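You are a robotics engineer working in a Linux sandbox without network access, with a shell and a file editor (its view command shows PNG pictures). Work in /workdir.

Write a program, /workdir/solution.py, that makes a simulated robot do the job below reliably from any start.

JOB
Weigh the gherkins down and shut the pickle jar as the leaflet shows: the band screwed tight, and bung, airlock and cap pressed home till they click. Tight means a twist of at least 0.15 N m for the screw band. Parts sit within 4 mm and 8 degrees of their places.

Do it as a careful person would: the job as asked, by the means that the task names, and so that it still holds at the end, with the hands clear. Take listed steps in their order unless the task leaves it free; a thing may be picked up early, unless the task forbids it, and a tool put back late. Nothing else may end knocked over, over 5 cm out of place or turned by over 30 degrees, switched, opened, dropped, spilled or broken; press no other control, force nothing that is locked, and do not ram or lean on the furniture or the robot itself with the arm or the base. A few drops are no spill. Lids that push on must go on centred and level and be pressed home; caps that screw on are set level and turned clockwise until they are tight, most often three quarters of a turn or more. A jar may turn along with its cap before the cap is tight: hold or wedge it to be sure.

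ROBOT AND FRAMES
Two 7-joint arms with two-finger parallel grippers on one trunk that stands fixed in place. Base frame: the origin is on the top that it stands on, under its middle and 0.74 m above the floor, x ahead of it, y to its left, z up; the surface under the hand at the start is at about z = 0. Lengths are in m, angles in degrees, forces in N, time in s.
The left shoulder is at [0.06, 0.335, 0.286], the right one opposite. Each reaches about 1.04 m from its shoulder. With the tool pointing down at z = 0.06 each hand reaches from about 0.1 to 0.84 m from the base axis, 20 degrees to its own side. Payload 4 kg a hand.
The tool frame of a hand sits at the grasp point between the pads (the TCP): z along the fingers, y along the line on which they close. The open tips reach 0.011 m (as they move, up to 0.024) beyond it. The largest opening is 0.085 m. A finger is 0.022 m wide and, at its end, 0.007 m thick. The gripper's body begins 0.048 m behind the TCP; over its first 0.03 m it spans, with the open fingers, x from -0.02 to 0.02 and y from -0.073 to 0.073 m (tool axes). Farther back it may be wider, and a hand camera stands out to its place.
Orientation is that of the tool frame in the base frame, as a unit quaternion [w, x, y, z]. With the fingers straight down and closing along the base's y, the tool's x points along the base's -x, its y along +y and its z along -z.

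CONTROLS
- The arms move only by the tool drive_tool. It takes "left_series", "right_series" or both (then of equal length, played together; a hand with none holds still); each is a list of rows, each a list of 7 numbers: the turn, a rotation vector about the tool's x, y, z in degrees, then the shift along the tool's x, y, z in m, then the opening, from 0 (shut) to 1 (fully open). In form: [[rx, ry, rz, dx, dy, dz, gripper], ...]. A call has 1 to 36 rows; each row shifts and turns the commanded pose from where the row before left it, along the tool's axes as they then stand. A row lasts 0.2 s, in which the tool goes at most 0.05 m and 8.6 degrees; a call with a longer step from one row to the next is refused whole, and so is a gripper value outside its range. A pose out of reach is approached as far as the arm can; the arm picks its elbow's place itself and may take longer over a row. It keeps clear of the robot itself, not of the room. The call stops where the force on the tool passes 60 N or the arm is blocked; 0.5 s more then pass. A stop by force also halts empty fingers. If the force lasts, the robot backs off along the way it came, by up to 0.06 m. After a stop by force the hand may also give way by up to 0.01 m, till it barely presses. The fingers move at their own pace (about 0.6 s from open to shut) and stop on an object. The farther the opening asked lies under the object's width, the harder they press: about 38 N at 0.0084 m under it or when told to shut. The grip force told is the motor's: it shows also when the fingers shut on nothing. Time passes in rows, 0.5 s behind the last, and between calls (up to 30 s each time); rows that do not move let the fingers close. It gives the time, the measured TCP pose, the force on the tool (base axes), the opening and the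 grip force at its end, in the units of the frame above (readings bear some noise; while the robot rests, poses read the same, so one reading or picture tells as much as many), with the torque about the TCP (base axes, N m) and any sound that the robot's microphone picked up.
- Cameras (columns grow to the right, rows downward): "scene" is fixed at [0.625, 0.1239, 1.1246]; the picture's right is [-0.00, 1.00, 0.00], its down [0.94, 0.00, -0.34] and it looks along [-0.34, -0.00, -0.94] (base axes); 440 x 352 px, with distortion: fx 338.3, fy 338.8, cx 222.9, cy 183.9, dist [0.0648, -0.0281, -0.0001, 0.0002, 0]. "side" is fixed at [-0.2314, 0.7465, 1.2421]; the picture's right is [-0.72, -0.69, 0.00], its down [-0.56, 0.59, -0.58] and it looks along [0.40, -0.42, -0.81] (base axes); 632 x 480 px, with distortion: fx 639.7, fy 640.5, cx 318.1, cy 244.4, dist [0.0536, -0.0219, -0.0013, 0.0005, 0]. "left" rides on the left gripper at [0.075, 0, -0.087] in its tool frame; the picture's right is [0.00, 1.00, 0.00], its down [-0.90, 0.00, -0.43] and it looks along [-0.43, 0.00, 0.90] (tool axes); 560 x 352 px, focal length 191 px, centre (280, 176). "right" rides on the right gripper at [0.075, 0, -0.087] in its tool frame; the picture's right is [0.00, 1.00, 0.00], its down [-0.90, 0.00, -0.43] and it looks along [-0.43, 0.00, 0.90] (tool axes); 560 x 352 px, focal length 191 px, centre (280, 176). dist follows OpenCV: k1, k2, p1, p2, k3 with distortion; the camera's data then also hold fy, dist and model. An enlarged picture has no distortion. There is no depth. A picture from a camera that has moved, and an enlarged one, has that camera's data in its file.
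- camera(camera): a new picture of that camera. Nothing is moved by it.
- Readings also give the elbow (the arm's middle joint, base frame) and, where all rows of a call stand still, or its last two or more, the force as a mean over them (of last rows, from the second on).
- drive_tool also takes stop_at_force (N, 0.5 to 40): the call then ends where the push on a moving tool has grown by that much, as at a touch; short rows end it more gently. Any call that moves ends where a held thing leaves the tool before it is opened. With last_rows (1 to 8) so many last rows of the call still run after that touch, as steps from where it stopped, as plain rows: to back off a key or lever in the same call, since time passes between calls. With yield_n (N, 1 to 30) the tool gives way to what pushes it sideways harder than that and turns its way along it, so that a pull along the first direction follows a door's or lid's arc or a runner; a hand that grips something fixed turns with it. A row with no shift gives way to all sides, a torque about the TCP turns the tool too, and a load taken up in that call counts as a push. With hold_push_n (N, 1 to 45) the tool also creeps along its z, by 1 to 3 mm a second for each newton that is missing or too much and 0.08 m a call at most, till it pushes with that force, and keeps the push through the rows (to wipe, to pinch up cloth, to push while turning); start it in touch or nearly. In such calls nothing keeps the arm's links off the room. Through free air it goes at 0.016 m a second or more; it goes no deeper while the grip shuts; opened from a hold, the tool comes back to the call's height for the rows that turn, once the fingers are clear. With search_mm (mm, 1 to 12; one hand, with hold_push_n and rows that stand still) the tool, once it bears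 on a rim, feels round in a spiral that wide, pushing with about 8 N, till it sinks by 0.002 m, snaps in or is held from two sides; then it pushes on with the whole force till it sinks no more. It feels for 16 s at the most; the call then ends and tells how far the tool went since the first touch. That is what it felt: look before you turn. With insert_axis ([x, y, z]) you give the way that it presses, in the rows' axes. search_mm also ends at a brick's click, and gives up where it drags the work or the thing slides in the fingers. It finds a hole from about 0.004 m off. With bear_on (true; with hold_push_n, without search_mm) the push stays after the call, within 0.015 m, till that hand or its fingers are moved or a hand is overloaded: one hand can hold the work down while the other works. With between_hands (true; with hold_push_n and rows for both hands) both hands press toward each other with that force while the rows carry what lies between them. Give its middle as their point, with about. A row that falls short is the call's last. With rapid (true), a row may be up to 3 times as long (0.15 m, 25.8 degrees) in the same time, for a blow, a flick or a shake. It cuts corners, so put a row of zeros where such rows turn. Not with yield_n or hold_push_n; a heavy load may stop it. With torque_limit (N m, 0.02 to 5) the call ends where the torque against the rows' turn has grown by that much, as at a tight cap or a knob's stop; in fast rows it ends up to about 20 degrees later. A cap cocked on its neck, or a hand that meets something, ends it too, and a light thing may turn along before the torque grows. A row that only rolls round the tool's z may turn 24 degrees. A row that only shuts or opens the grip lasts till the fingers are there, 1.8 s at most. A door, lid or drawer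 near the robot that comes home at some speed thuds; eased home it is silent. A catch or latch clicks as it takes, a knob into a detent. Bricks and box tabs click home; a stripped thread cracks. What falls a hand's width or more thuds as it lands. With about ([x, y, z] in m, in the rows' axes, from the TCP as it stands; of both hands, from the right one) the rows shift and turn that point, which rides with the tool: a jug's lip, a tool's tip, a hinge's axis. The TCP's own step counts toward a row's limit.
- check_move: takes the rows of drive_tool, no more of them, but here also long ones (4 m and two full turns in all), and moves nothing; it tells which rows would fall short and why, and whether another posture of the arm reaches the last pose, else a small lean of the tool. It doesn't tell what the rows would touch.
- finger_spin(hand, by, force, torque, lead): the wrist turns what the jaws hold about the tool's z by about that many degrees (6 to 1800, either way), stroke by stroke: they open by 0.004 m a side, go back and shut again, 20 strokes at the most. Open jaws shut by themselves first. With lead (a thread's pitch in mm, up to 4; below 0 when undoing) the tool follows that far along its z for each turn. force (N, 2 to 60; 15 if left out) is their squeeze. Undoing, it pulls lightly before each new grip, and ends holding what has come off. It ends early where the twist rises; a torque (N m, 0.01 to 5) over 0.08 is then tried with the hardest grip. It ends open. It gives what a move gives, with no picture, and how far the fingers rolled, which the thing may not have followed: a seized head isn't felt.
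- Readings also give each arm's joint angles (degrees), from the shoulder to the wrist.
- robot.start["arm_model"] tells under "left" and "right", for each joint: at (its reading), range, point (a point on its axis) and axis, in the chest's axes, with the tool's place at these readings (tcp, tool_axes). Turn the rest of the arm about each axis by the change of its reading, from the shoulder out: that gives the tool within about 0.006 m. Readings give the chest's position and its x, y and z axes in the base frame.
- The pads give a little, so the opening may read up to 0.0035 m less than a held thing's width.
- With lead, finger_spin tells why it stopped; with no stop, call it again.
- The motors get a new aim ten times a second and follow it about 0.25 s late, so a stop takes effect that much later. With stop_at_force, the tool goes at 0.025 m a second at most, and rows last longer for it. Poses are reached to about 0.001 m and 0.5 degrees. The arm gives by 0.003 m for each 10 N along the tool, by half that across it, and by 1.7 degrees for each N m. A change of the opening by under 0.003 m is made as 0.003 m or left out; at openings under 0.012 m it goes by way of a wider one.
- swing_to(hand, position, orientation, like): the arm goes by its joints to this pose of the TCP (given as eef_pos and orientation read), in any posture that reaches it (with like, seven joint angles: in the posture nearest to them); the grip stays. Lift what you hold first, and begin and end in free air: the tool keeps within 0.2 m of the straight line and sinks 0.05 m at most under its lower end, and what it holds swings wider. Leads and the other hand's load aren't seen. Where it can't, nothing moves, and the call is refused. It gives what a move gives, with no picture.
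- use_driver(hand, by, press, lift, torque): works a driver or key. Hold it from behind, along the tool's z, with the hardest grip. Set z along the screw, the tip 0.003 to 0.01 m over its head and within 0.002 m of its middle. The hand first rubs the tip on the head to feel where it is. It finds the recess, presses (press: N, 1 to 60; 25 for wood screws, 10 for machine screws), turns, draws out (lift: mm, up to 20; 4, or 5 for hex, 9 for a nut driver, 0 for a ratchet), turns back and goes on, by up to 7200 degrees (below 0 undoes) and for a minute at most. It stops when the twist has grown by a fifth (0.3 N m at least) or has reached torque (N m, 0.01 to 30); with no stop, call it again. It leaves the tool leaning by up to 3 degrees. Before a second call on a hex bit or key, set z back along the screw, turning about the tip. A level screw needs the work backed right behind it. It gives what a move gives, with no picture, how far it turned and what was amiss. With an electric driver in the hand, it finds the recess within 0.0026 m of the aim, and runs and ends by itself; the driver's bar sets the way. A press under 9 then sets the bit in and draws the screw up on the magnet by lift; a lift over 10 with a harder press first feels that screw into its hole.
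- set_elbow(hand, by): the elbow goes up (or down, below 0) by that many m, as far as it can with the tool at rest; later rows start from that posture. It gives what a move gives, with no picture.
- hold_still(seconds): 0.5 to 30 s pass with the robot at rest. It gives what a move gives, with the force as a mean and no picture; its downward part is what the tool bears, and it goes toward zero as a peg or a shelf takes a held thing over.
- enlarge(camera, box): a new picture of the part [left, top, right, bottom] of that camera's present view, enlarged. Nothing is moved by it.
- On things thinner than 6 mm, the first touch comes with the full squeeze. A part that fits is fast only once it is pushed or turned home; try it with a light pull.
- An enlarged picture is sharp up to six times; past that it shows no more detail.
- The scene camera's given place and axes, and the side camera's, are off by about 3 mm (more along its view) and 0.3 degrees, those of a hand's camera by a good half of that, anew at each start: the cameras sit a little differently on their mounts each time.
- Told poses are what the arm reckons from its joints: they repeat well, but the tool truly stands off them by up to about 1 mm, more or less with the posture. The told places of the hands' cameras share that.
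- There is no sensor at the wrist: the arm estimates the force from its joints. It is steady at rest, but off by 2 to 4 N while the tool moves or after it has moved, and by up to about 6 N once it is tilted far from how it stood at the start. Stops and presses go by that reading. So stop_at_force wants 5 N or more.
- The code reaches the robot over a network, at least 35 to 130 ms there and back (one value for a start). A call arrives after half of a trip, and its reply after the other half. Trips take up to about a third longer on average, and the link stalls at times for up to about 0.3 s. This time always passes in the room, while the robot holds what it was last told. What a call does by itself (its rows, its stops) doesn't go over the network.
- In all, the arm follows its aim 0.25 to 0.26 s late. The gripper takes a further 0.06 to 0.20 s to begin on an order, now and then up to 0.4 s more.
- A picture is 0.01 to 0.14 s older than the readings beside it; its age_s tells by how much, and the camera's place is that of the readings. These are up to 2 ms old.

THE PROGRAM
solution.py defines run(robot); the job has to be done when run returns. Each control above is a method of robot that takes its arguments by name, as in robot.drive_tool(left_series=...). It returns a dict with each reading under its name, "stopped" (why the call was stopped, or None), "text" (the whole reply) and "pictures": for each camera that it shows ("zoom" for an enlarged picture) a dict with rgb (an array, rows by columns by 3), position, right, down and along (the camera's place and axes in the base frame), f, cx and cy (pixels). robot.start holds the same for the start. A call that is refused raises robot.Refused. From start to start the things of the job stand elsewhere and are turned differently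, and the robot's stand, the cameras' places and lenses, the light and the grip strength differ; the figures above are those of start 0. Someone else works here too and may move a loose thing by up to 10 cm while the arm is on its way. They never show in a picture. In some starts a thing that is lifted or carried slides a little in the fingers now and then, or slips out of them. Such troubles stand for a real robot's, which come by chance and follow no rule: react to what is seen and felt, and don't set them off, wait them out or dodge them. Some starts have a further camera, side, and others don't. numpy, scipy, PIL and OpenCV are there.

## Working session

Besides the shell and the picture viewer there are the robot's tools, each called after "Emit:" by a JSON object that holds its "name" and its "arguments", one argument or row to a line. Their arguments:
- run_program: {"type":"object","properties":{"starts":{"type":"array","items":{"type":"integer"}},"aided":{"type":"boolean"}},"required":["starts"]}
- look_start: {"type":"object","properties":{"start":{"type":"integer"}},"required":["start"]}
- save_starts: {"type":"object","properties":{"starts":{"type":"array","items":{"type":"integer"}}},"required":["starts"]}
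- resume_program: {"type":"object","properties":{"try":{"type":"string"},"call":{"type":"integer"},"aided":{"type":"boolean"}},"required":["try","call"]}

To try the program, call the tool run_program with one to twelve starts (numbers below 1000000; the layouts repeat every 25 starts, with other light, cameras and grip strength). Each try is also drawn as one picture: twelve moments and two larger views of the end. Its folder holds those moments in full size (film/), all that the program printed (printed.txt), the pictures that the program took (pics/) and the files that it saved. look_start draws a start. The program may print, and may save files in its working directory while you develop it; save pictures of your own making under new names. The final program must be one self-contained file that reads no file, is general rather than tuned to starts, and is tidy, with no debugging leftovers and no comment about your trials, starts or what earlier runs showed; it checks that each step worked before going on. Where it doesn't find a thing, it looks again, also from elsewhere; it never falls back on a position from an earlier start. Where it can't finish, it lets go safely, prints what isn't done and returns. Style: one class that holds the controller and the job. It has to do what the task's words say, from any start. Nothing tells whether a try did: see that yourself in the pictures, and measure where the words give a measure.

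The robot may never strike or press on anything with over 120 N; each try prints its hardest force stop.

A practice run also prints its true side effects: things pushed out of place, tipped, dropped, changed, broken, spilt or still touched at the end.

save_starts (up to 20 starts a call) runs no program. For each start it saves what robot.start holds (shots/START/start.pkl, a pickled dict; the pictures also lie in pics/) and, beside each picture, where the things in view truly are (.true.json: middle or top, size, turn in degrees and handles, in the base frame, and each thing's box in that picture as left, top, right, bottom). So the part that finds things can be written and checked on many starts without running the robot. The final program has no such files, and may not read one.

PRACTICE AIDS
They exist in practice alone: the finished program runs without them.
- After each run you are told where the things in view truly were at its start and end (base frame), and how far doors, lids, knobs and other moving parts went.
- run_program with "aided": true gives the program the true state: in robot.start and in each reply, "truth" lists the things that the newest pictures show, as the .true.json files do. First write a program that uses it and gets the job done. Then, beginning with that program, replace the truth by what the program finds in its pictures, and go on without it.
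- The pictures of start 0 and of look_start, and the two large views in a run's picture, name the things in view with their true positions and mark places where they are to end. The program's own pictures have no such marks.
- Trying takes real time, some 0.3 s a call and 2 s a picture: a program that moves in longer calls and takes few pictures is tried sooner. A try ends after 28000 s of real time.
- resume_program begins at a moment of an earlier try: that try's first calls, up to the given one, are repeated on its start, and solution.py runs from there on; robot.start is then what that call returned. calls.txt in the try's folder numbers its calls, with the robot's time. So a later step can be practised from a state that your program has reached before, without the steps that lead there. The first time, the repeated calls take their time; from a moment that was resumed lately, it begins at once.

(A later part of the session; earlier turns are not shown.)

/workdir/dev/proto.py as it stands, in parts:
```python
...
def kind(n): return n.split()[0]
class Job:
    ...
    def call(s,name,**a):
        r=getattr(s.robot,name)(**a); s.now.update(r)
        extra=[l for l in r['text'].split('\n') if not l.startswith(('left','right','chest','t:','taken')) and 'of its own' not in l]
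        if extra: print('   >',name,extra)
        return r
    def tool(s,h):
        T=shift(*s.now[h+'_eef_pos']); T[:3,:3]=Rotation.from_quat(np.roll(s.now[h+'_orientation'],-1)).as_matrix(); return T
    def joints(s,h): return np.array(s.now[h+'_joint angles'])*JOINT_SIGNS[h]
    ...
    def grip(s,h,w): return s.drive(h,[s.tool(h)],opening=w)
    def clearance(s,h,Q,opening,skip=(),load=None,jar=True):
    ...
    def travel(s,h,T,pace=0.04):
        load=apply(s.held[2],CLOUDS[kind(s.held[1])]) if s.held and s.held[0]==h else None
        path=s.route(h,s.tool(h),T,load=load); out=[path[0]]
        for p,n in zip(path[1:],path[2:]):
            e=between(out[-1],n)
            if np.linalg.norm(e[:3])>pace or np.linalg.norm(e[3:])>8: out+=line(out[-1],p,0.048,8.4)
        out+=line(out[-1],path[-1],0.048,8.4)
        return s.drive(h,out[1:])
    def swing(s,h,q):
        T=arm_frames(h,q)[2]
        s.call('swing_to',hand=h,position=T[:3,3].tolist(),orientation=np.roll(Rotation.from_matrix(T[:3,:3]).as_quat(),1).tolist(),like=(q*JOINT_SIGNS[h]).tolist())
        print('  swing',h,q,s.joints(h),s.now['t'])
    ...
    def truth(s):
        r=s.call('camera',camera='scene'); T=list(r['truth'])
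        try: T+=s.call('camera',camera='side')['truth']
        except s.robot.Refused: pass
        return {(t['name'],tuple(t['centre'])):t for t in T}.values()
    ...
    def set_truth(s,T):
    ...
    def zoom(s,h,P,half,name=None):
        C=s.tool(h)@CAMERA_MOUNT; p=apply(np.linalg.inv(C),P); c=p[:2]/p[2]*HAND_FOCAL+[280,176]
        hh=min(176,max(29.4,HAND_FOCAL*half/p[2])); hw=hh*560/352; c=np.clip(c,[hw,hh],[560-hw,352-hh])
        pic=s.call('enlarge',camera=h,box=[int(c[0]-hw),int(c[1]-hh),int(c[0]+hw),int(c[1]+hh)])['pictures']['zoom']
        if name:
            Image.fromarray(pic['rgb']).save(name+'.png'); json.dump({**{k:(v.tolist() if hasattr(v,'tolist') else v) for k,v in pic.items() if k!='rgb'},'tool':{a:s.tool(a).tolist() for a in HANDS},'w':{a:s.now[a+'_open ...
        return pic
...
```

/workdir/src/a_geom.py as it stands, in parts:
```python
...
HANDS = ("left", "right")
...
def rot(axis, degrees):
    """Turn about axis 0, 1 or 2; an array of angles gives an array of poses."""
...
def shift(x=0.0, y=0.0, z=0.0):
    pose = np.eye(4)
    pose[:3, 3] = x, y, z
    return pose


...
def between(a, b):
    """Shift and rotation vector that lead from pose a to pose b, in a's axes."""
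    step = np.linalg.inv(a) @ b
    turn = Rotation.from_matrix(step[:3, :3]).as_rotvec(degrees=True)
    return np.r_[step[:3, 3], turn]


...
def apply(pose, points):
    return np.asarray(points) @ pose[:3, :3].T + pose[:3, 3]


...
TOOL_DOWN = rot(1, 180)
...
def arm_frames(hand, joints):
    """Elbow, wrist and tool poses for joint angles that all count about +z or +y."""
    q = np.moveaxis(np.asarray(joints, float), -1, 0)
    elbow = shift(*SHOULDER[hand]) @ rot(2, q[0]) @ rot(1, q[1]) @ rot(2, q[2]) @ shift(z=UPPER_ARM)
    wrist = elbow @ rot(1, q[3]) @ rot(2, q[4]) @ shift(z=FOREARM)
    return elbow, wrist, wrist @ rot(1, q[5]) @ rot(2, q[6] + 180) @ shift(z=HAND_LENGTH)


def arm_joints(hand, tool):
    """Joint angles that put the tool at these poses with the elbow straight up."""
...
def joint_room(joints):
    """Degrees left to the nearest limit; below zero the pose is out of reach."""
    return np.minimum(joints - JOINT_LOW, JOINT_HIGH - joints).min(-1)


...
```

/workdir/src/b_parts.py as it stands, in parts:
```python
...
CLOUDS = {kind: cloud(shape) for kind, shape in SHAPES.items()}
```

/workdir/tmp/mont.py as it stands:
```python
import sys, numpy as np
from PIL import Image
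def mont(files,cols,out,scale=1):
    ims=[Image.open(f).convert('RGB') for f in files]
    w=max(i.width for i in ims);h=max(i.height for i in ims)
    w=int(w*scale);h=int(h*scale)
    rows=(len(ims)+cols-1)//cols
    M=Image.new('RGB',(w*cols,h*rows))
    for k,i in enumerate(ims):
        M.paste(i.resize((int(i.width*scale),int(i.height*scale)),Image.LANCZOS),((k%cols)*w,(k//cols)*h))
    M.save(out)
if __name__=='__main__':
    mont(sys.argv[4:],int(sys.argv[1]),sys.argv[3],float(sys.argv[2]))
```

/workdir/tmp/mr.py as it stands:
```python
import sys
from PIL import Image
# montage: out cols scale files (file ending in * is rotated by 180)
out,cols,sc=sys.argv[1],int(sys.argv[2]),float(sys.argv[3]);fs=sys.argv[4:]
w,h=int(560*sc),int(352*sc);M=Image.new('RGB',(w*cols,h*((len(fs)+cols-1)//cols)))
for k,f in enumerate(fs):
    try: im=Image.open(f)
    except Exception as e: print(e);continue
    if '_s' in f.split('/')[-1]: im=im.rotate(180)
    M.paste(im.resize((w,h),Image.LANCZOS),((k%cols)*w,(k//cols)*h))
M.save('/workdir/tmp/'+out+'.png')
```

```bash
cd /workdir; cut -c1-130 runs/018_start0/printed.txt | grep -v route;  python tmp/mr.py m 3 0.8 runs/018_start0/{cup_s3,float_h,float_s1,float_s2,float_s3,float_e,cap_h,cap_s1,cap_s2,cap_s3,cap_e,cap_s4}.png
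```

```text
  386s right at [ 0.3794 -0.0488  0.2938] err [ 0.  -0.3  0.7] 0.3 F [0.0, -1.0, -1.0] M [0.28, -0.02, 0.05] w 0.0851 0.0 [ 14.  2
  388s left at [0.3393 0.1017 0.3104] err [ 0.3 -0.3 -0.2] 0.0 F [-0.9, 0.2, 0.1] M [0.08, -0.35, -0.01] w 0.0255 0.0 [ -50.    8.
   > drive_tool ["stopped in row 20 (left hand): the force on the tool changed by as much as was asked; the commanded pose now lie
  392s left at [0.339  0.101  0.2758] err [ 0.  -1.  15.2] 0.1 F [-1.4, 0.2, 1.6] M [0.28, -0.07, 0.06] w 0.0255 0.3 [ -49.    9. 
  TRUE rubber bung [0.338, 0.101, 0.195] -33.0 4 [0.183, 0.207]
  TRUE airlock cup [0.339, 0.102, 0.221] -155.0 4 [0.188, 0.254]
  395s left at [0.3388 0.1009 0.2751] err [-0.2 -0.1 -0.7] 0.2 F [-2.9, 0.7, 10.4] M [0.17, -0.02, -0.05] w 0.026 1.4 [ -49.    9.
  TRUE rubber bung [0.338, 0.101, 0.195] -33.0 4 [0.183, 0.206]
  TRUE airlock cup [0.339, 0.102, 0.221] -156.0 4 [0.188, 0.253]
   > drive_tool ['heard: snap']
  397s left at [0.3387 0.1002 0.2715] err [-0.1 -0.7 -3.6] 0.4 F [-5.4, -1.6, 19.1] M [0.17, 0.24, 0.15] w 0.0264 3.4 [ -49.   10.
  TRUE rubber bung [0.338, 0.1, 0.192] -33.0 4 [0.18, 0.204]
  TRUE airlock cup [0.339, 0.102, 0.217] -156.0 4 [0.184, 0.25]
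  400s left at [0.338  0.099  0.2713] err [-0.7 -1.2 -0.2] 0.2 F [-7.8, -1.8, 29.8] M [0.16, 0.31, 0.09] w 0.0268 4.9 [ -49.   10.
  TRUE rubber bung [0.338, 0.1, 0.192] -33.0 2 [0.18, 0.203]
  TRUE airlock cup [0.338, 0.101, 0.217] -156.0 2 [0.185, 0.249]
  401s left at [0.3382 0.1019 0.3169] err [  0.2   2.9 -14.4] 0.7 F [-0.7, 0.6, 0.7] M [-0.04, -0.17, 0.04] w 0.0255 0.1 [ -49.   
  405s right at [ 0.2417 -0.4201  0.4378] err [-0.1 -0.3  0.3] 0.5 F [0.6, -1.0, -0.7] M [-0.02, 0.22, 0.27] w 0.0851 0.1 [  6. -1
  408s left at [0.2422 0.4205 0.4368] err [ 0.4  0.7 -0.7] 0.5 F [0.2, -0.1, 0.3] M [-0.02, -0.08, -0.02] w 0.0255 0.1 [ -22.  -20
plan float left 9.2 [-63.  31.   0. 133.  15.  35.  12.] tilt 20 0.0032887632919088236
  417s left at [0.1945 0.1479 0.1201] err [-0.6 -0.5  0.2] 0.3 F [0.4, 0.1, 1.6] M [-0.16, -0.2, 0.08] w 0.0851 0.1 [-71.  21.  10
  419s left at [0.1945 0.148  0.1199] err [ 0.   0.1 -0.2] 0.1 F [-0.3, 0.0, 1.4] M [-0.19, -0.23, 0.07] w 0.0323 0.0 [-71.  21.  
  422s left at [0.1943 0.1728 0.054 ] err [ 0.   0.5 -0.1] 0.2 F [-0.1, 0.2, 2.4] M [0.0, -0.18, 0.01] w 0.0323 0.0 [-69.  31.  10
  424s left at [0.1944 0.1725 0.0542] err [ 0.1 -0.3  0.2] 0.0 F [-0.1, 0.5, 2.4] M [-0.08, -0.16, -0.02] w 0.0121 38.0 [-69.  31.
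  425s left at [0.1944 0.1729 0.0941] err [-0.   0.4 -0.1] 0.0 F [-0.8, 0.4, 0.0] M [-0.04, -0.25, -0.08] w 0.0121 37.8 [-69.  24.
  428s left at [0.3402 0.0931 0.3178] err [ 0.1 -0.2  0.6] 0.1 F [-1.5, 1.5, 0.3] M [-0.22, -0.29, -0.03] w 0.0121 38.0 [-60.  22.
watch 52.595059337585226 120
  431s right at [ 0.4153 -0.0358  0.2686] err [-2.   1.  -1.3] 0.7 F [-0.6, -0.7, 0.6] M [0.29, -0.02, -0.06] w 0.0851 0.0 [ 14.  
  TRUE airlock float [0.338, 0.1, 0.285] 15.0 0 [0.263, 0.307]
   > drive_tool ["stopped in row 25 (left hand): the force on the tool changed by as much as was asked; the commanded pose now lie
  438s left at [0.3393 0.0914 0.274 ] err [-0.8 -1.9 22.8] 0.1 F [-1.5, 0.1, 2.5] M [-0.06, -0.3, 0.02] w 0.0121 37.9 [-59.  23.  
  TRUE airlock float [0.337, 0.099, 0.242] 15.0 0 [0.22, 0.264]
  TRUE airlock cup [0.338, 0.1, 0.217] -156.0 0 [0.186, 0.248]
  439s left at [0.3393 0.0924 0.274 ] err [0. 1. 0.] 0.0 F [-1.7, -0.4, 1.0] M [0.05, -0.33, 0.1] w 0.0205 0.3 [-59.  23.  17.  88
  440s left at [0.3397 0.0925 0.3143] err [0.4 0.1 0.3] 0.1 F [-1.6, -0.7, -0.1] M [0.11, -0.3, -0.09] w 0.0205 0.0 [-59.  21.  17
  TRUE airlock float [0.337, 0.099, 0.235] 15.0 0 [0.213, 0.257]
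  445s right at [ 0.2406 -0.4203  0.4377] err [-1.2 -0.5  0.2] 0.5 F [0.0, -1.2, 0.2] M [0.1, 0.09, 0.0] w 0.0851 0.2 [  6. -17. -
  448s left at [0.2411 0.4204 0.4361] err [-0.7  0.6 -1.4] 0.4 F [0.7, -0.1, -0.5] M [0.23, 0.07, -0.04] w 0.0205 0.0 [-28. -21.  
plan cap left 3.3 [-65.  35.   0. 127.   3.  28.   5.] tilt 10 0.0062592815803888605
  452s left at [0.188  0.0713 0.0969] err [-0.6  1.4 -0.9] 0.5 F [-1.6, -0.6, 1.0] M [0.0, -0.38, 0.01] w 0.0851 0.1 [-65.  25.   
  453s left at [0.1881 0.0713 0.0973] err [0.1 0.  0.4] 0.1 F [-1.7, -0.7, 0.9] M [0.14, -0.38, 0.04] w 0.0625 0.0 [-65.  25.   0.
  457s left at [0.1852 0.0809 0.0283] err [ 0.1 -0.6 -0.5] 0.2 F [-1.7, -0.1, 1.1] M [-0.06, -0.49, 0.11] w 0.0625 0.0 [-66.  34. 
  458s left at [0.1853 0.0808 0.0284] err [ 0.1 -0.1  0.1] 0.0 F [-1.8, -0.2, 1.1] M [-0.05, -0.43, 0.12] w 0.0407 37.7 [-66.  34.
  460s left at [0.1857 0.0807 0.0688] err [ 0.4 -0.1  0.4] 0.3 F [-0.4, 0.0, -0.6] M [-0.08, -0.1, -0.13] w 0.0407 37.5 [-66.  28.
  463s left at [0.3401 0.0974 0.2948] err [-1.  -0.   0.4] 0.3 F [-1.8, 1.1, 0.1] M [-0.1, -0.4, -0.01] w 0.0407 37.6 [-51.  16.  
watch 57.636088591489035 105
  466s right at [ 0.3783 -0.0523  0.2687] err [-0.7  0.4 -1.2] 0.2 F [0.9, -1.5, 0.1] M [0.28, -0.01, 0.09] w 0.0851 0.1 [ 14.  30
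  TRUE airlock cap [0.337, 0.1, 0.278] -60.0 0 [0.266, 0.289]
   > drive_tool ["stopped in row 16 (left hand): the force on the tool changed by as much as was asked; the commanded pose now lie
  471s left at [0.3414 0.0967 0.2695] err [ 0.3 -0.7 11.1] 0.3 F [-1.0, 0.0, 2.3] M [0.19, -0.16, 0.02] w 0.0407 37.5 [-50.  17.  
  TRUE airlock cup [0.338, 0.1, 0.217] -156.0 0 [0.186, 0.248]
  TRUE airlock cap [0.338, 0.1, 0.252] -60.0 0 [0.241, 0.264]
  TRUE airlock cap [0.338, 0.1, 0.253] -60.0 0 [0.241, 0.264]
  472s left at [0.3412 0.097  0.2695] err [-0.2  0.3  0. ] 0.0 F [-1.0, -0.1, 1.4] M [0.04, -0.15, -0.03] w 0.0488 0.0 [-50.  17. 
  473s left at [0.3409 0.0975 0.3101] err [-0.3  0.5  0.6] 0.2 F [-1.4, 0.4, 0.1] M [0.09, -0.21, -0.12] w 0.0488 0.0 [-50.  16.  
  TRUE airlock cap [0.338, 0.1, 0.252] -60.0 0 [0.241, 0.264]
  475s left at [0.3409 0.0975 0.3092] err [ 0.   0.  -0.9] 0.1 F [-1.5, 0.3, 0.1] M [-0.01, -0.24, -0.05] w 0.0 28.7 [-50.  16.  1
   > drive_tool ["stopped in row 13 (left hand): the force on the tool changed by as much as was asked; the commanded pose now lie
  479s left at [0.3418 0.0964 0.289 ] err [ 0.9 -1.1 29.8] 0.1 F [-0.6, 0.3, 1.5] M [-0.01, -0.1, 0.08] w 0.0 27.8 [-50.  17.  13.
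  TRUE airlock cap [0.339, 0.1, 0.252] -60.0 1 [0.24, 0.264]
  481s left at [0.342  0.0964 0.2873] err [ 0.2  0.  -1.7] 0.5 F [0.3, -0.4, 10.8] M [-0.19, -0.14, 0.0] w 0.0 28.0 [-50.  16.  13
  TRUE airlock cap [0.338, 0.1, 0.252] -60.0 3 [0.239, 0.265]
   > drive_tool ['heard: snap']
  484s left at [0.3416 0.0962 0.2871] err [-0.4 -0.2 -0.2] 0.5 F [-0.4, -0.2, 21.0] M [-0.17, -0.2, 0.05] w 0.0 28.3 [-50.  16.  1
  TRUE airlock cap [0.338, 0.1, 0.251] -60.0 1 [0.239, 0.263]
  486s left at [0.3416 0.0961 0.2869] err [ 0.  -0.1 -0.2] 0.5 F [-0.2, -0.9, 30.0] M [-0.22, -0.32, 0.05] w 0.0 27.8 [-50.  16.  
  TRUE airlock cap [0.339, 0.099, 0.251] -60.0 2 [0.239, 0.263]
  488s left at [0.3408 0.0974 0.332 ] err [ -0.8   1.3 -14.9] 1.3 F [-0.5, 0.2, -0.2] M [-0.08, -0.15, -0.1] w 0.0 28.8 [-49.  15.
  TRUE airlock float [0.338, 0.099, 0.235] 15.0 0 [0.213, 0.257]
  TRUE rubber bung [0.338, 0.1, 0.192] -32.0 0 [0.18, 0.203]
  TRUE airlock cup [0.338, 0.1, 0.217] -155.0 0 [0.185, 0.248]
  TRUE airlock cap [0.338, 0.1, 0.251] -60.0 0 [0.239, 0.263]
```

View /workdir/tmp/m.png

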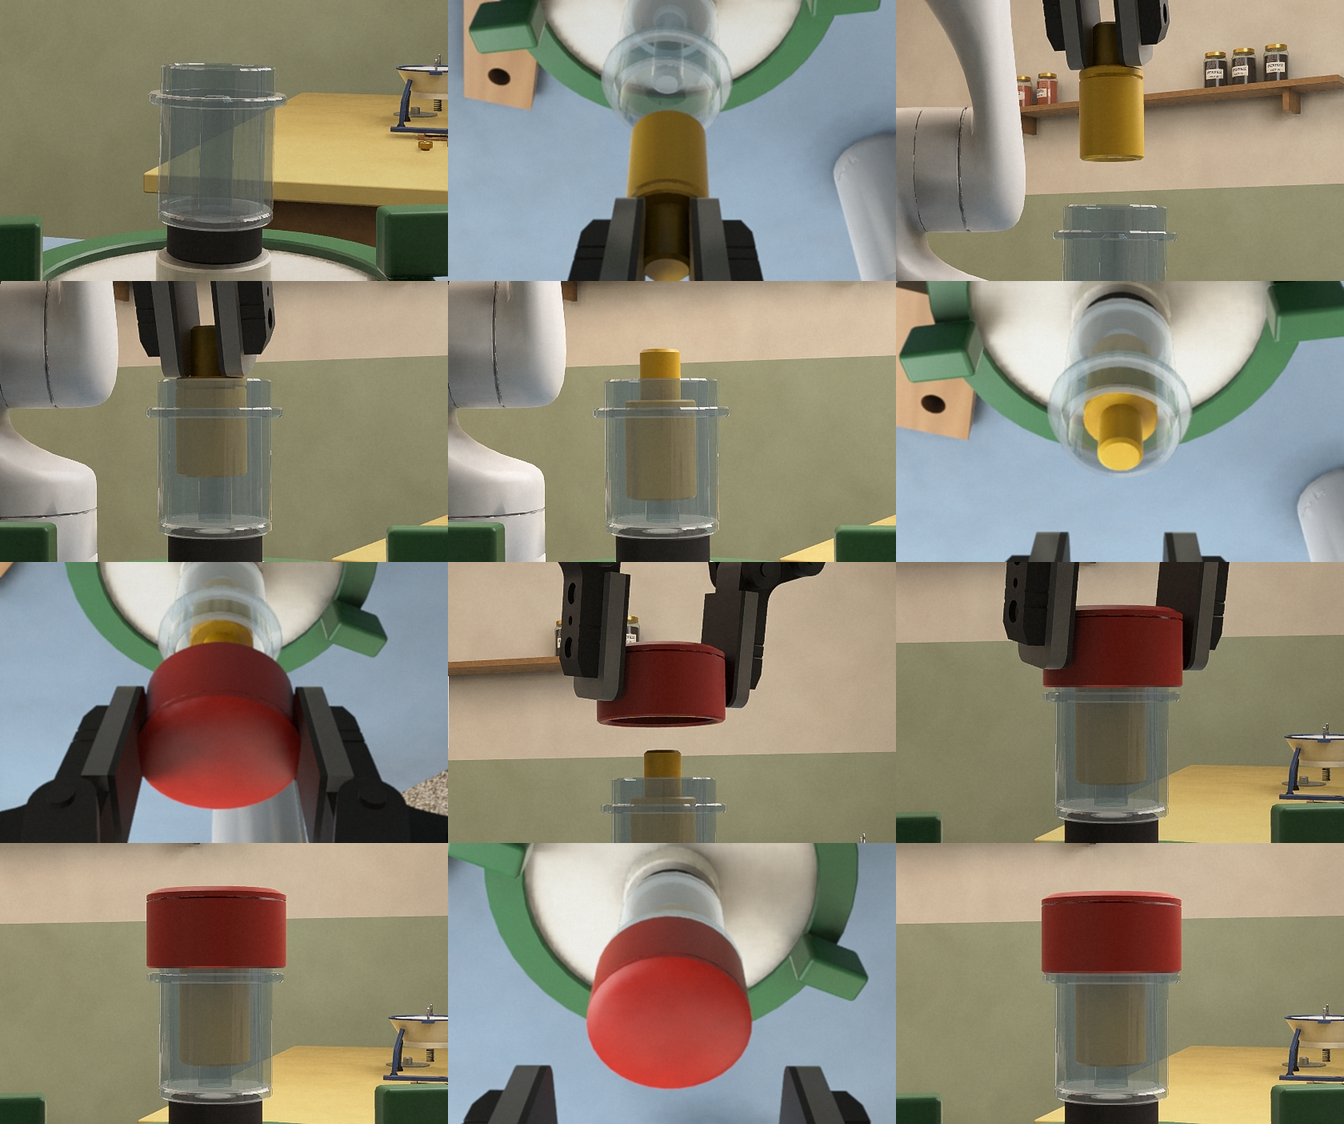

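```bash
cd /workdir; grep swing runs/009_start0/printed.txt; cat > dev/sv.py <<'E'
PARK={'left':np.array([0,-30,0,90,0,100,0.]),'right':np.array([0,-30,0,90,0,100,0.])}
def save(j,pic,name,r=None):
    Image.fromarray(pic['rgb']).save(name+'.png'); json.dump({**{k:(v.tolist() if hasattr(v,'tolist') else v) for k,v in pic.items() if k!='rgb'},'tool':{a:j.tool(a).tolist() for a in HANDS},'q':{a:j.joints(a).tolist() for a in HANDS},'w':{a:j.now[a+'_opening'] for a in HANDS}},open(name+'.json','w'))
def run(robot):
    j=Job(robot)
    for h in HANDS:
        print(j.tool(h)[:3,3],j.joints(h)); j.swing(h,PARK[h]); j.grip(h,0.085)
    for h in HANDS:
        s=1 if h=='left' else -1
        for k,(x,y,z,t) in enumerate(((0.24,0.22,0.45,-13),(0.38,0.22,0.5,12),(0.42,0.1,0.5,28))):
            T=shift(x,s*y,z)@rot(1,-t)@TOOL_DOWN@shift(-0.075,0,0.0877)
            j.swing(h,arm_joints(h,T)); print('   err',between(T,j.tool(h)))
            for m,box in enumerate(([0,8,300,197],[260,8,560,197])):
                save(j,j.call('enlarge',camera=h,box=box)['pictures']['zoom'],f'sv_{h}{k}{m}')
            if k<2: save(j,j.call('enlarge',camera=h,box=[180,176,380,302])['pictures']['zoom'],f'fi_{h}{k}')
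        j.swing(h,PARK[h])
E
cat src/a_geom.py src/b_parts.py dev/proto.py dev/sv.py > solution.py; python - <<'E'
exec(open('/workdir/src/a_geom.py').read())
for x,y,z,t in((0.24,0.22,0.45,-13),(0.38,0.22,0.5,12),(0.42,0.1,0.5,28)):
    T=shift(x,y,z)@rot(1,-t)@TOOL_DOWN@shift(-0.075,0,0.0877); print(T[:3,3].round(3),arm_joints('left',T).round())
print(arm_frames('left',[0,-30,0,90,0,100,0])[2].round(2))
E
```

```text
  swing left [ 25. -15.   0.  95.   0. 100.  90.] [ 23.  -14.9   2.5  94.9   0.5  99.8  90.4] 12.1
  swing right [-25. -15.   0.  95.   0. 100. -90.] [-23.2 -14.7  -2.4  94.8  -0.5 100.  -90.5] 16.1
[0.293 0.22  0.348] [-21.   2.   0.  98.  -5.  92. 160.]
[0.472 0.22  0.43 ] [-18.   7.   0.  77.   4.  84. 162.]
[0.527 0.1   0.458] [-36.  12.   0.  72.  17.  74. 142.]
[[ 0.94  0.    0.34  0.23]
 [ 0.   -1.    0.    0.34]
 [ 0.34  0.   -0.94  0.52]
 [ 0.    0.    0.    1.  ]]
```

```bash
cd /workdir; sed -i 's/((0.24,0.22,0.45,-13),(0.38,0.22,0.5,12),(0.42,0.1,0.5,28))/((0.30,0.24,0.46,3),(0.45,0.24,0.5,28),(0.55,0.08,0.5,38))/; s/@rot(1,-t)@TOOL_DOWN@shift/@rot(1,-t)@rot(2,180)@TOOL_DOWN@shift/' dev/sv.py; cat src/a_geom.py src/b_parts.py dev/proto.py dev/sv.py > solution.py; python - <<'E'
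exec(open('/workdir/src/a_geom.py').read())
for x,y,z,t in((0.30,0.24,0.46,3),(0.45,0.24,0.5,28),(0.55,0.08,0.5,38)):
    T=shift(x,y,z)@rot(1,-t)@rot(2,180)@TOOL_DOWN@shift(-0.075,0,0.0877); print(T[:3,3].round(3),T[:3,2].round(2),arm_joints('left',T).round())
E
```

```text
[0.23  0.24  0.368] [ 0.05  0.   -1.  ] [-32. -19.  -0. 110.   2.  86. -32.]
[0.425 0.24  0.387] [ 0.47  0.   -0.88] [-23. -10.  -0. 107.  13.  57. -28.]
[0.545 0.08  0.385] [ 0.62  0.   -0.79] [-41.  11.   0.  91.  31.  51. -55.]
```

Emit:
{"name": "run_program", "arguments": {
  "starts": [0,3]
}}

```text
start 0: the program ran to its end; ended at 42 s after 28 calls; force stops 0; side effects: none; picture: runs/019_start0/film.png
truly, at the start (base frame, m): pressing grid middle [0.203, 0.29, 0.018], turned 108.0 degrees; marble weight middle [0.522, 0.323, 0.016], turned -157.0 degrees; marble weight middle [0.287, 0.504, 0.016], turned 6.0 degrees; rubber seal middle [0.162, -0.144, 0.002], turned 178.0 degrees; jar lid middle [0.479, -0.124, 0.013], turned 178.0 degrees; airlock float middle [0.194, 0.18, 0.022], turned 2.0 degrees; screw band middle [0.359, -0.322, 0.023], turned -98.0 degrees; rubber bung middle [0.485, 0.158, 0.011], turned -22.0 degrees; airlock cup middle [0.392, 0.485, 0.018], turned -101.0 degrees; airlock cap middle [0.184, 0.085, 0.012], turned -88.0 degrees; pickle jar middle [0.34, 0.1, 0.088], turned -90.0 degrees; seal holder middle [0.285, -0.07, 0.006], turned -45.0 degrees; leaflet middle [0.68, -0.001, 0.133], turned -94.0 degrees; airlock holder middle [0.43, 0.27, 0.01], turned -90.0 degrees
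truly, at the end (base frame, m): pressing grid middle [0.203, 0.29, 0.018], turned 108.0 degrees; marble weight middle [0.522, 0.323, 0.016], turned -157.0 degrees; marble weight middle [0.287, 0.504, 0.016], turned 6.0 degrees; rubber seal middle [0.162, -0.144, 0.002], turned 178.0 degrees; jar lid middle [0.479, -0.124, 0.013], turned 178.0 degrees; airlock float middle [0.194, 0.18, 0.022], turned 2.0 degrees; screw band middle [0.359, -0.322, 0.023], turned -98.0 degrees; rubber bung middle [0.485, 0.158, 0.011], turned -22.0 degrees; airlock cup middle [0.392, 0.485, 0.018], turned -101.0 degrees; airlock cap middle [0.184, 0.085, 0.012], turned -88.0 degrees
[0.5022 0.5418 0.3053] [  -2.    29.7   47.7   75.2  -21.6   84.2 -136. ]
  swing left [  0. -30.   0.  90.   0. 100.   0.] [ -0.9 -29.9   1.1  89.8   0.8 100.3   0.2] 7.6
  8s left at [0.2272 0.3351 0.5169] err [ 0.2  0.1 -0.2] 0.1 F [0.6, -1.0, 0.7] M [0.21, -0.03, 0.03] w 0.0851 0.1 [ -1. -30.   1.  90.   1. 100.   0.] 
[0.3759 0.0253 0.354 ] [  49.1   22.4   -1.5   69.6    0.5   87.9 -132.2]
  swing right [  0. -30.   0.  90.   0. 100.   0.] [  0.3 -30.   -0.9  90.   -0.5 100.   -0.6] 15.9
  17s right at [ 0.2281 -0.3345  0.5166] err [ 0.1  0.1 -0.1] 0.2 F [0.7, -1.5, -0.8] M [0.02, 0.03, 0.29] w 0.0851 0.0 [  0. -30.  -1.  90.  -0. 100.  -1.] 
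  swing left [-31.7539 -18.5252  -0.     109.8789   1.582   86.0962 -31.8265] [-31.1 -18.7   0.6 109.9   1.8  86.4 -30.7] 19.1
   err [ 0.0002  0.0003  0.0001  0.232  -0.2503 -0.1085]
  swing left [-23.3888  -9.9134  -0.     107.2048  12.7875  57.3523 -27.8815] [-26.1 -10.1   3.4 107.2  13.2  57.7 -27.2] 22.0
   err [ 0.0005 -0.0004  0.0004  0.1112 -0.3444  0.0277]
  swing left [-40.9033  11.3783   0.      91.4761  31.2344  51.0254 -55.1992] [-39.8  11.   -0.4  92.   31.1  50.6 -54.7] 25.2
   err [-0.      0.0002  0.0002 -0.071   0.0288 -0.1456]
  swing left [  0. -30.   0.  90.   0. 100.   0.] [ -0.3 -30.3   1.2  90.2   0.3  99.8   0.7] 29.2
  swing right [ 31.7539 -18.5252  -0.     109.8789  -1.582   86.0962  31.8265] [ 31.2 -18.9  -0.6 110.1  -1.9  86.2  30.9] 31.6
   err [ 0.0002 -0.0003  0.0003 -0.235  -0.0213  0.223 ]
  swing right [ 23.3888  -9.9134  -0.     107.2048 -12.7875  57.3523  27.8815] [ 26.3 -10.3  -3.5 107.5 -13.2  57.4  27.5] 34.6
   err [0.0002 0.0001 0.0002 0.0835 0.0169 0.1389]
  swing right [ 40.9033  11.3783   0.      91.4761 -31.2344  51.0254  55.1992] [ 40.1  11.    0.2  92.  -31.2  50.6  55. ] 37.6
   err [ 0.0001 -0.0006  0.0006 -0.0746  0.0662  0.2168]
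  swing right [  0. -30.   0.  90.   0. 100.   0.] [  0.2 -30.2  -1.2  90.1  -0.3 100.   -0.8] 41.7

start 3: the program ran to its end; ended at 42 s after 28 calls; force stops 0; side effects: none; picture: runs/019_start3/film.png
truly, at the start (base frame, m): pressing grid middle [0.279, -0.133, 0.018], turned 32.0 degrees; marble weight middle [0.508, 0.204, 0.016], turned 80.0 degrees; marble weight middle [0.237, 0.264, 0.016], turned -57.0 degrees; rubber seal middle [0.828, 0.007, 0.002], turned 34.0 degrees; jar lid middle [0.688, 0.178, 0.013], turned 3.0 degrees; airlock float middle [0.215, -0.022, 0.022], turned 169.0 degrees; screw band middle [0.875, 0.228, 0.023], turned -61.0 degrees; rubber bung middle [0.123, 0.015, 0.011], turned -56.0 degrees; airlock cup middle [0.491, -0.137, 0.018], turned -32.0 degrees; airlock cap middle [0.128, -0.115, 0.012], turned -64.0 degrees; leaflet middle [0.541, 0.392, 0.133], turned -4.0 degrees; pickle jar middle [0.5, 0.04, 0.088], turned 0.0 degrees; airlock holder middle [0.33, 0.13, 0.01], turned 0.0 degrees; seal holder middle [0.67, -0.015, 0.006], turned 45.0 degrees
truly, at the end (base frame, m): pressing grid middle [0.279, -0.133, 0.018], turned 32.0 degrees; marble weight middle [0.508, 0.204, 0.016], turned 80.0 degrees; marble weight middle [0.237, 0.264, 0.016], turned -57.0 degrees; rubber seal middle [0.828, 0.007, 0.002], turned 34.0 degrees; jar lid middle [0.688, 0.178, 0.013], turned 3.0 degrees; airlock float middle [0.215, -0.022, 0.022], turned 169.0 degrees; screw band middle [0.875, 0.228, 0.023], turned -61.0 degrees; rubber bung middle [0.123, 0.015, 0.011], turned -56.0 degrees; airlock cup middle [0.491, -0.137, 0.018], turned -32.0 degrees; airlock cap middle [0.128, -0.115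, 0.012], turned -64.0 degrees
[0.4711 0.2712 0.3064] [ 24.4  20.9 -46.   87.7  15.3  77.8 157.1]
  swing left [  0. -30.   0.  90.   0. 100.   0.] [  0.9 -29.9   0.8  90.   -0.1 100.1   1.5] 8.6
  9s left at [0.2275 0.3349 0.5162] err [0. 0. 0.] 0.1 F [1.8, -0.7, 0.2] M [-0.08, 0.15, -0.05] w 0.0851 0.0 [  1. -30.   1.  90.   0. 100.   2.] 
[ 0.4422 -0.1271  0.332 ] [   0.1   21.5   41.    80.8  -14.    82.8 -139.2]
  swing right [  0. -30.   0.  90.   0. 100.   0.] [ -0.2 -30.   -1.   90.   -0.3 100.1  -1.2] 17.1
  18s right at [ 0.2276 -0.3351  0.5164] err [ 0.   0.1 -0.1] 0.1 F [1.2, 1.3, -0.4] M [-0.11, 0.2, 0.04] w 0.0851 0.0 [ -0. -30.  -1.  90.  -0. 100.  -1.] 
  swing left [-31.7539 -18.5252  -0.     109.8789   1.582   86.0962 -31.8265] [-31.3 -18.9   1.  110.2   1.7  86.2 -30.1] 20.4
   err [ 0.0002 -0.0003  0.0006 -0.1235 -0.1358  0.3405]
  swing left [-23.3888  -9.9134  -0.     107.2048  12.7875  57.3523 -27.8815] [-26.2 -10.2   3.4 107.5  13.2  57.4 -27.6] 23.2
   err [-0.     -0.0001  0.0006  0.0555 -0.0944 -0.2225]
  swing left [-40.9033  11.3783   0.      91.4761  31.2344  51.0254 -55.1992] [-39.7  11.1  -0.7  91.7  31.2  51.1 -54.8] 26.2
   err [-0.      0.     -0.0001  0.1456 -0.0795 -0.071 ]
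  swing left [  0. -30.   0.  90.   0. 100.   0.] [ -0.2 -30.    1.   89.9   0.4 100.1   0.9] 30.2
  swing right [ 31.7539 -18.5252  -0.     109.8789  -1.582   86.0962  31.8265] [ 31.3 -19.   -0.5 110.2  -1.9  86.1  30.7] 32.6
   err [ 0.0002 -0.0004  0.0002 -0.1115  0.2077 -0.1175]
  swing right [ 23.3888  -9.9134  -0.     107.2048 -12.7875  57.3523  27.8815] [ 26.3 -10.2  -3.4 107.3 -13.2  57.7  27.4] 35.4
   err [-0.0002 -0.      0.0004 -0.2223 -0.2332 -0.0554]
  swing right [ 40.9033  11.3783   0.      91.4761 -31.2344  51.0254  55.1992] [ 39.9  10.9   0.4  92.2 -31.4  50.5  54.7] 38.1
   err [-0.0004 -0.0004 -0.0001 -0.071   0.1745 -0.1457]
  swing right [  0. -30.   0.  90.   0. 100.   0.] [  0.2 -30.1  -1.   90.   -0.4 100.   -0.7] 42.1
```

```bash
cd /workdir; python tmp/mont.py 4 0.7 tmp/m.png runs/019_start3/sv_*.png runs/019_start3/fi*.png
```

```text
(no output)
```

View /workdir/tmp/m.png

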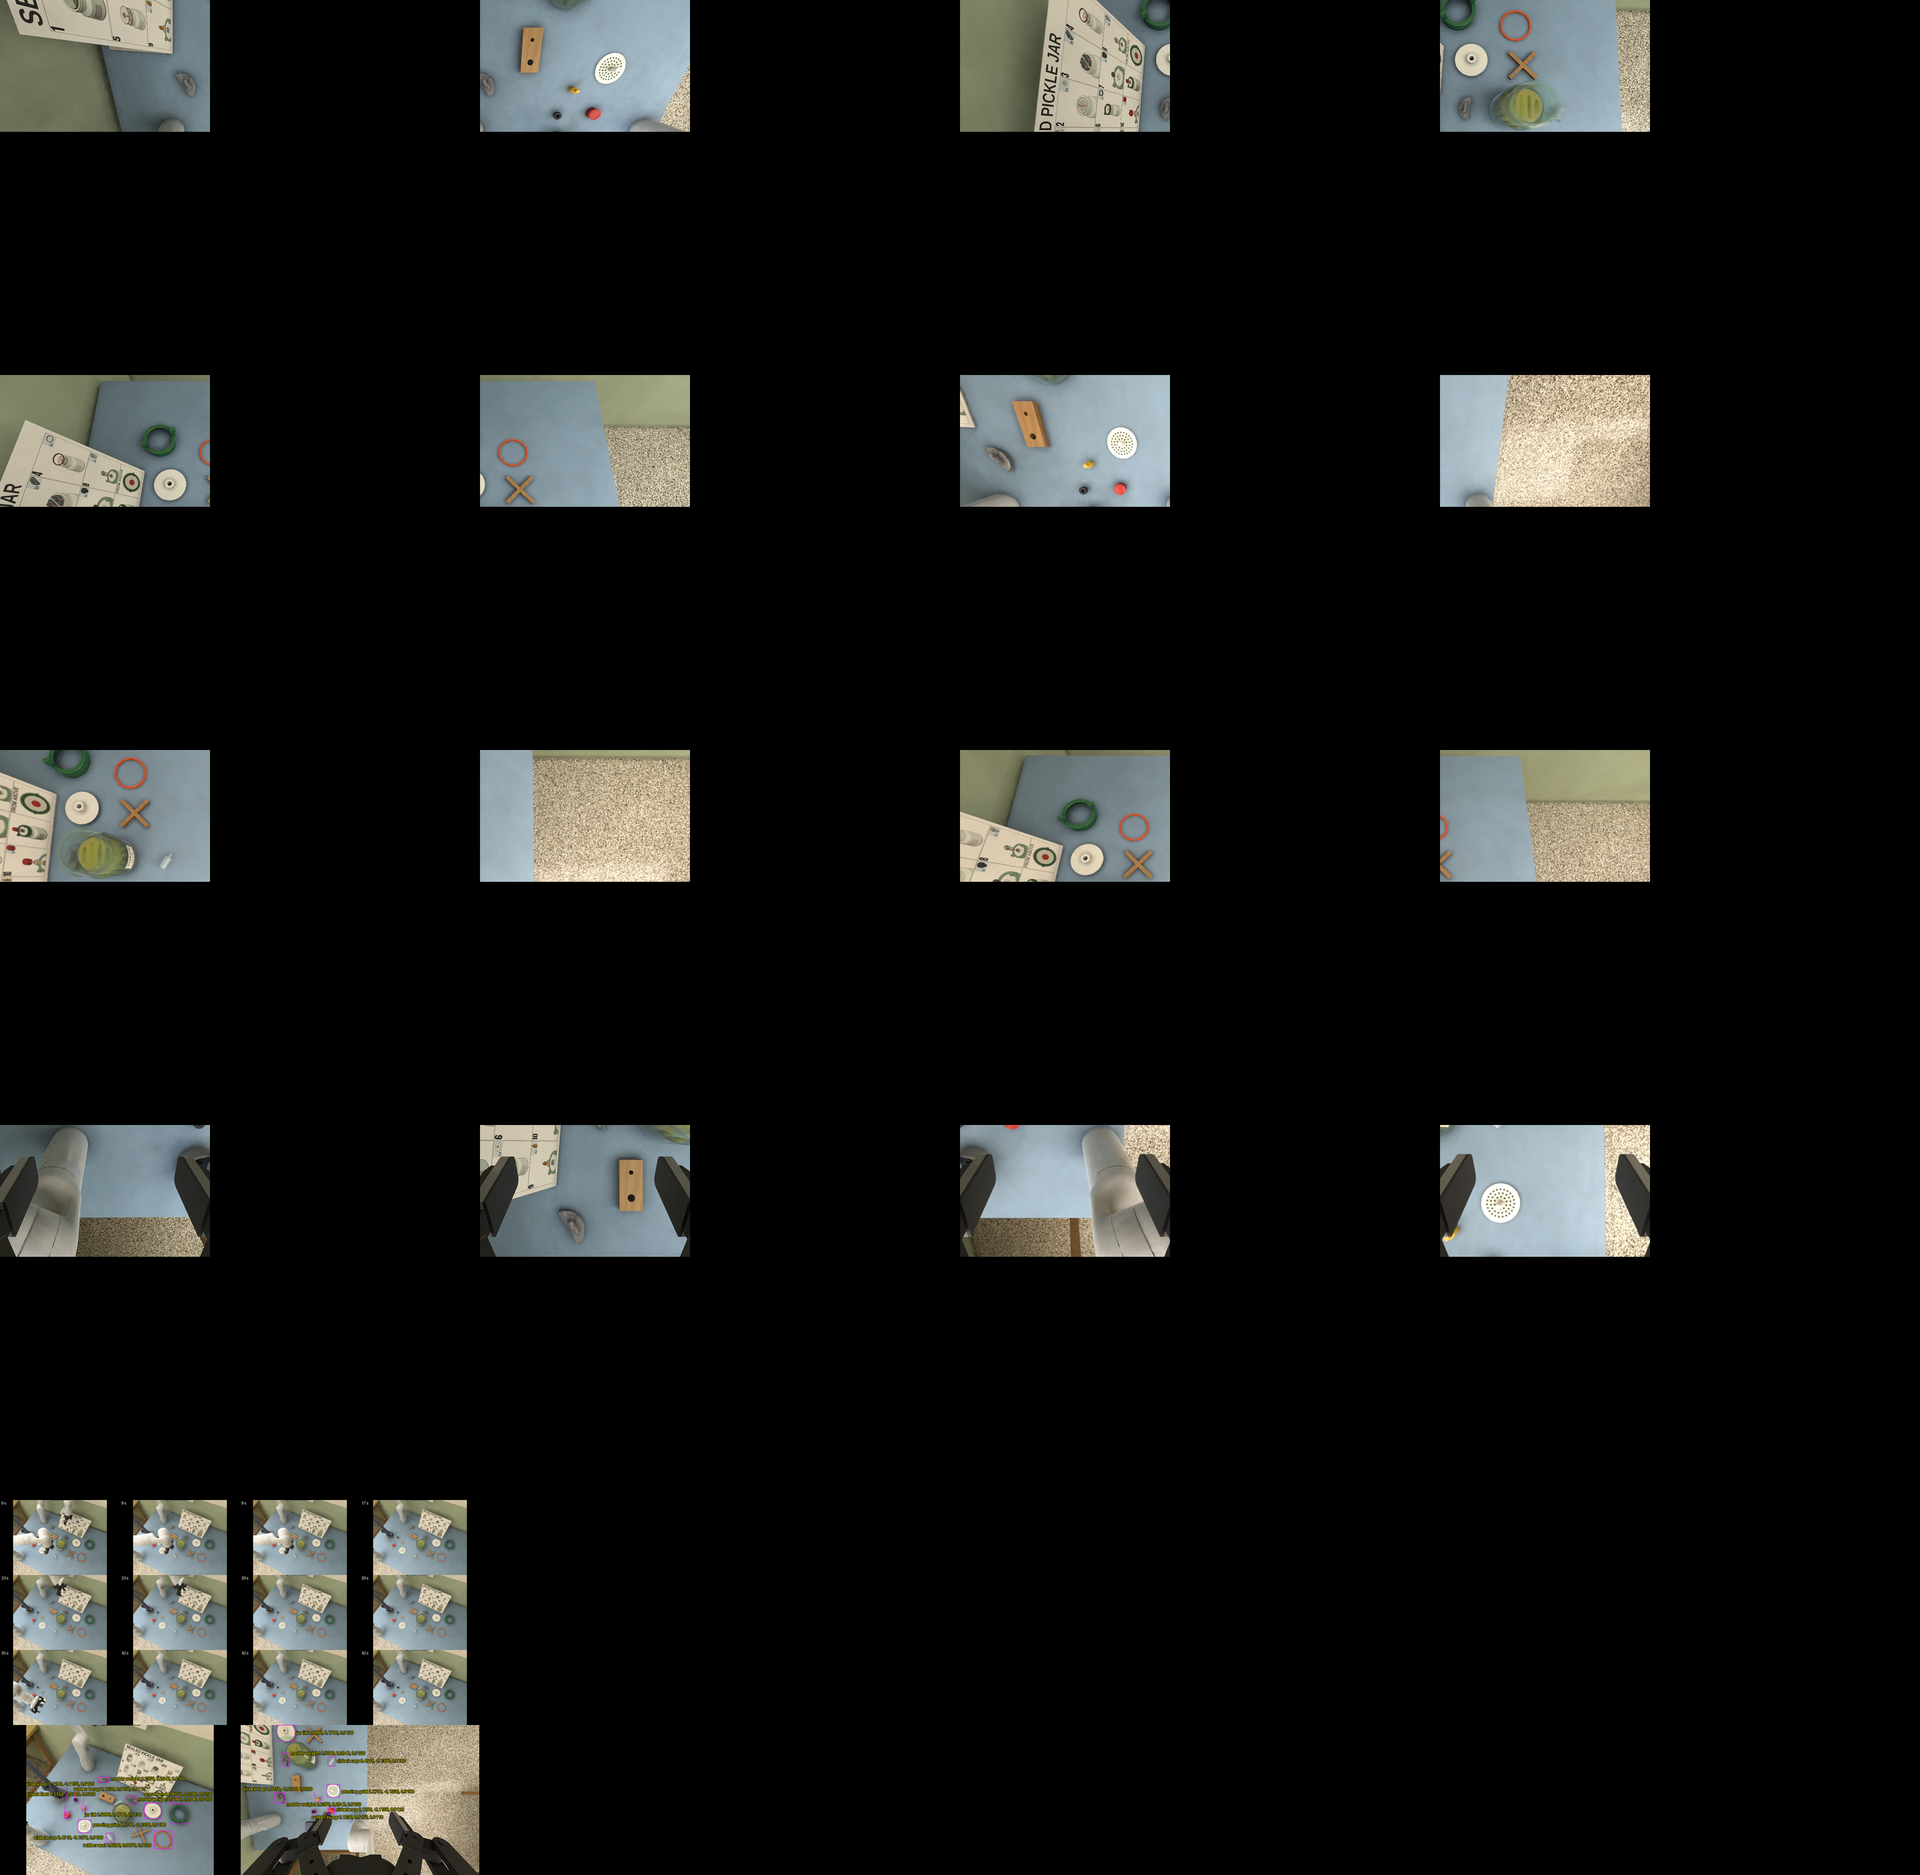

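```bash
cd /workdir; cat > dev/quiet.py <<'E'
import sys
sys.stdout=open('log.txt','w',buffering=1)
E
cat > dev/sv.py <<'E'
PARK={'left':np.array([0,-30,0,90,0,100,0.]),'right':np.array([0,-30,0,90,0,100,0.])}
def save(j,pic,name,r=None):
    Image.fromarray(pic['rgb']).save(name+'.png'); json.dump({**{k:(v.tolist() if hasattr(v,'tolist') else v) for k,v in pic.items() if k!='rgb'},'tool':{a:j.tool(a).tolist() for a in HANDS},'q':{a:j.joints(a).tolist() for a in HANDS},'w':{a:j.now[a+'_opening'] for a in HANDS}},open(name+'.json','w'))
def run(robot):
    j=Job(robot); TR={(t['name'],tuple(t['centre'])):t for t in robot.start['truth']}
    for h in HANDS:
        j.swing(h,PARK[h]); j.grip(h,0.085)
    for t in j.truth(): TR[t['name'],tuple(t['centre'])]=t
    TR=list(TR.values()); json.dump(TR,open('truth.json','w')); j.set_truth(TR)
    for h in HANDS:
        s=1 if h=='left' else -1
        for k,(x,y,z,t) in enumerate(((0.30,0.24,0.46,3),(0.45,0.24,0.5,28),(0.55,0.08,0.5,38))):
            if k==2 and h=='left': continue
            T=shift(x,s*y,z)@rot(1,-t)@rot(2,180)@TOOL_DOWN@shift(-0.075,0,0.0877)
            j.swing(h,arm_joints(h,T))
            for m,box in enumerate(([0,8,300,197],[260,8,560,197])):
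                save(j,j.call('enlarge',camera=h,box=box)['pictures']['zoom'],f'sv_{h}{k}{m}')
            if k==1: save(j,j.call('enlarge',camera=h,box=[180,176,380,302])['pictures']['zoom'],f'pads_{h}')
        j.swing(h,PARK[h])
    rng=np.random.default_rng(int(abs(TR[0]['centre'][0])*1000))
    todo=[]
    for n,T in list(j.things.items())+[('jar',j.jar@shift(z=0.15))]:
        if n in('cross','rack'): continue
        c=apply(T,CLOUDS[kind(n)]).mean(0) if n!='jar' else T[:3,3]; best=None
        for h in HANDS:
            for _ in range(150):
                a,t=rng.uniform(0,360),rng.uniform(-40,40)
                G=shift(*c)@rot(2,a)@rot(1,t)@TOOL_DOWN@shift(z=-0.09); q=arm_joints(h,G)
                cost=abs(t)*(0.3 if n!='cup' else 0.02)+rng.uniform(0,4)
                if joint_room(q)>3 and (best is None or cost<best[0]) and j.clearance(h,q,0.085)[0]>0.02: best=(cost,h,G)
        if best: todo.append((best[1],n,c,best[2]))
    last=None
    for h,n,c,G in sorted(todo,key=lambda t:t[0]):
        if last and last!=h: j.travel(last,arm_frames(last,PARK[last])[2])
        last=h; j.travel(h,G)
        half=0.11 if n in('seal','lid','band','grid','jar') else 0.06
        save(j,j.zoom(h,c,half),'near_'+n.replace(' ',''))
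    json.dump(list(j.truth()),open('truth_end.json','w'))
E
cat src/a_geom.py src/b_parts.py dev/proto.py dev/quiet.py dev/sv.py > solution.py
```

```text
(no output)
```

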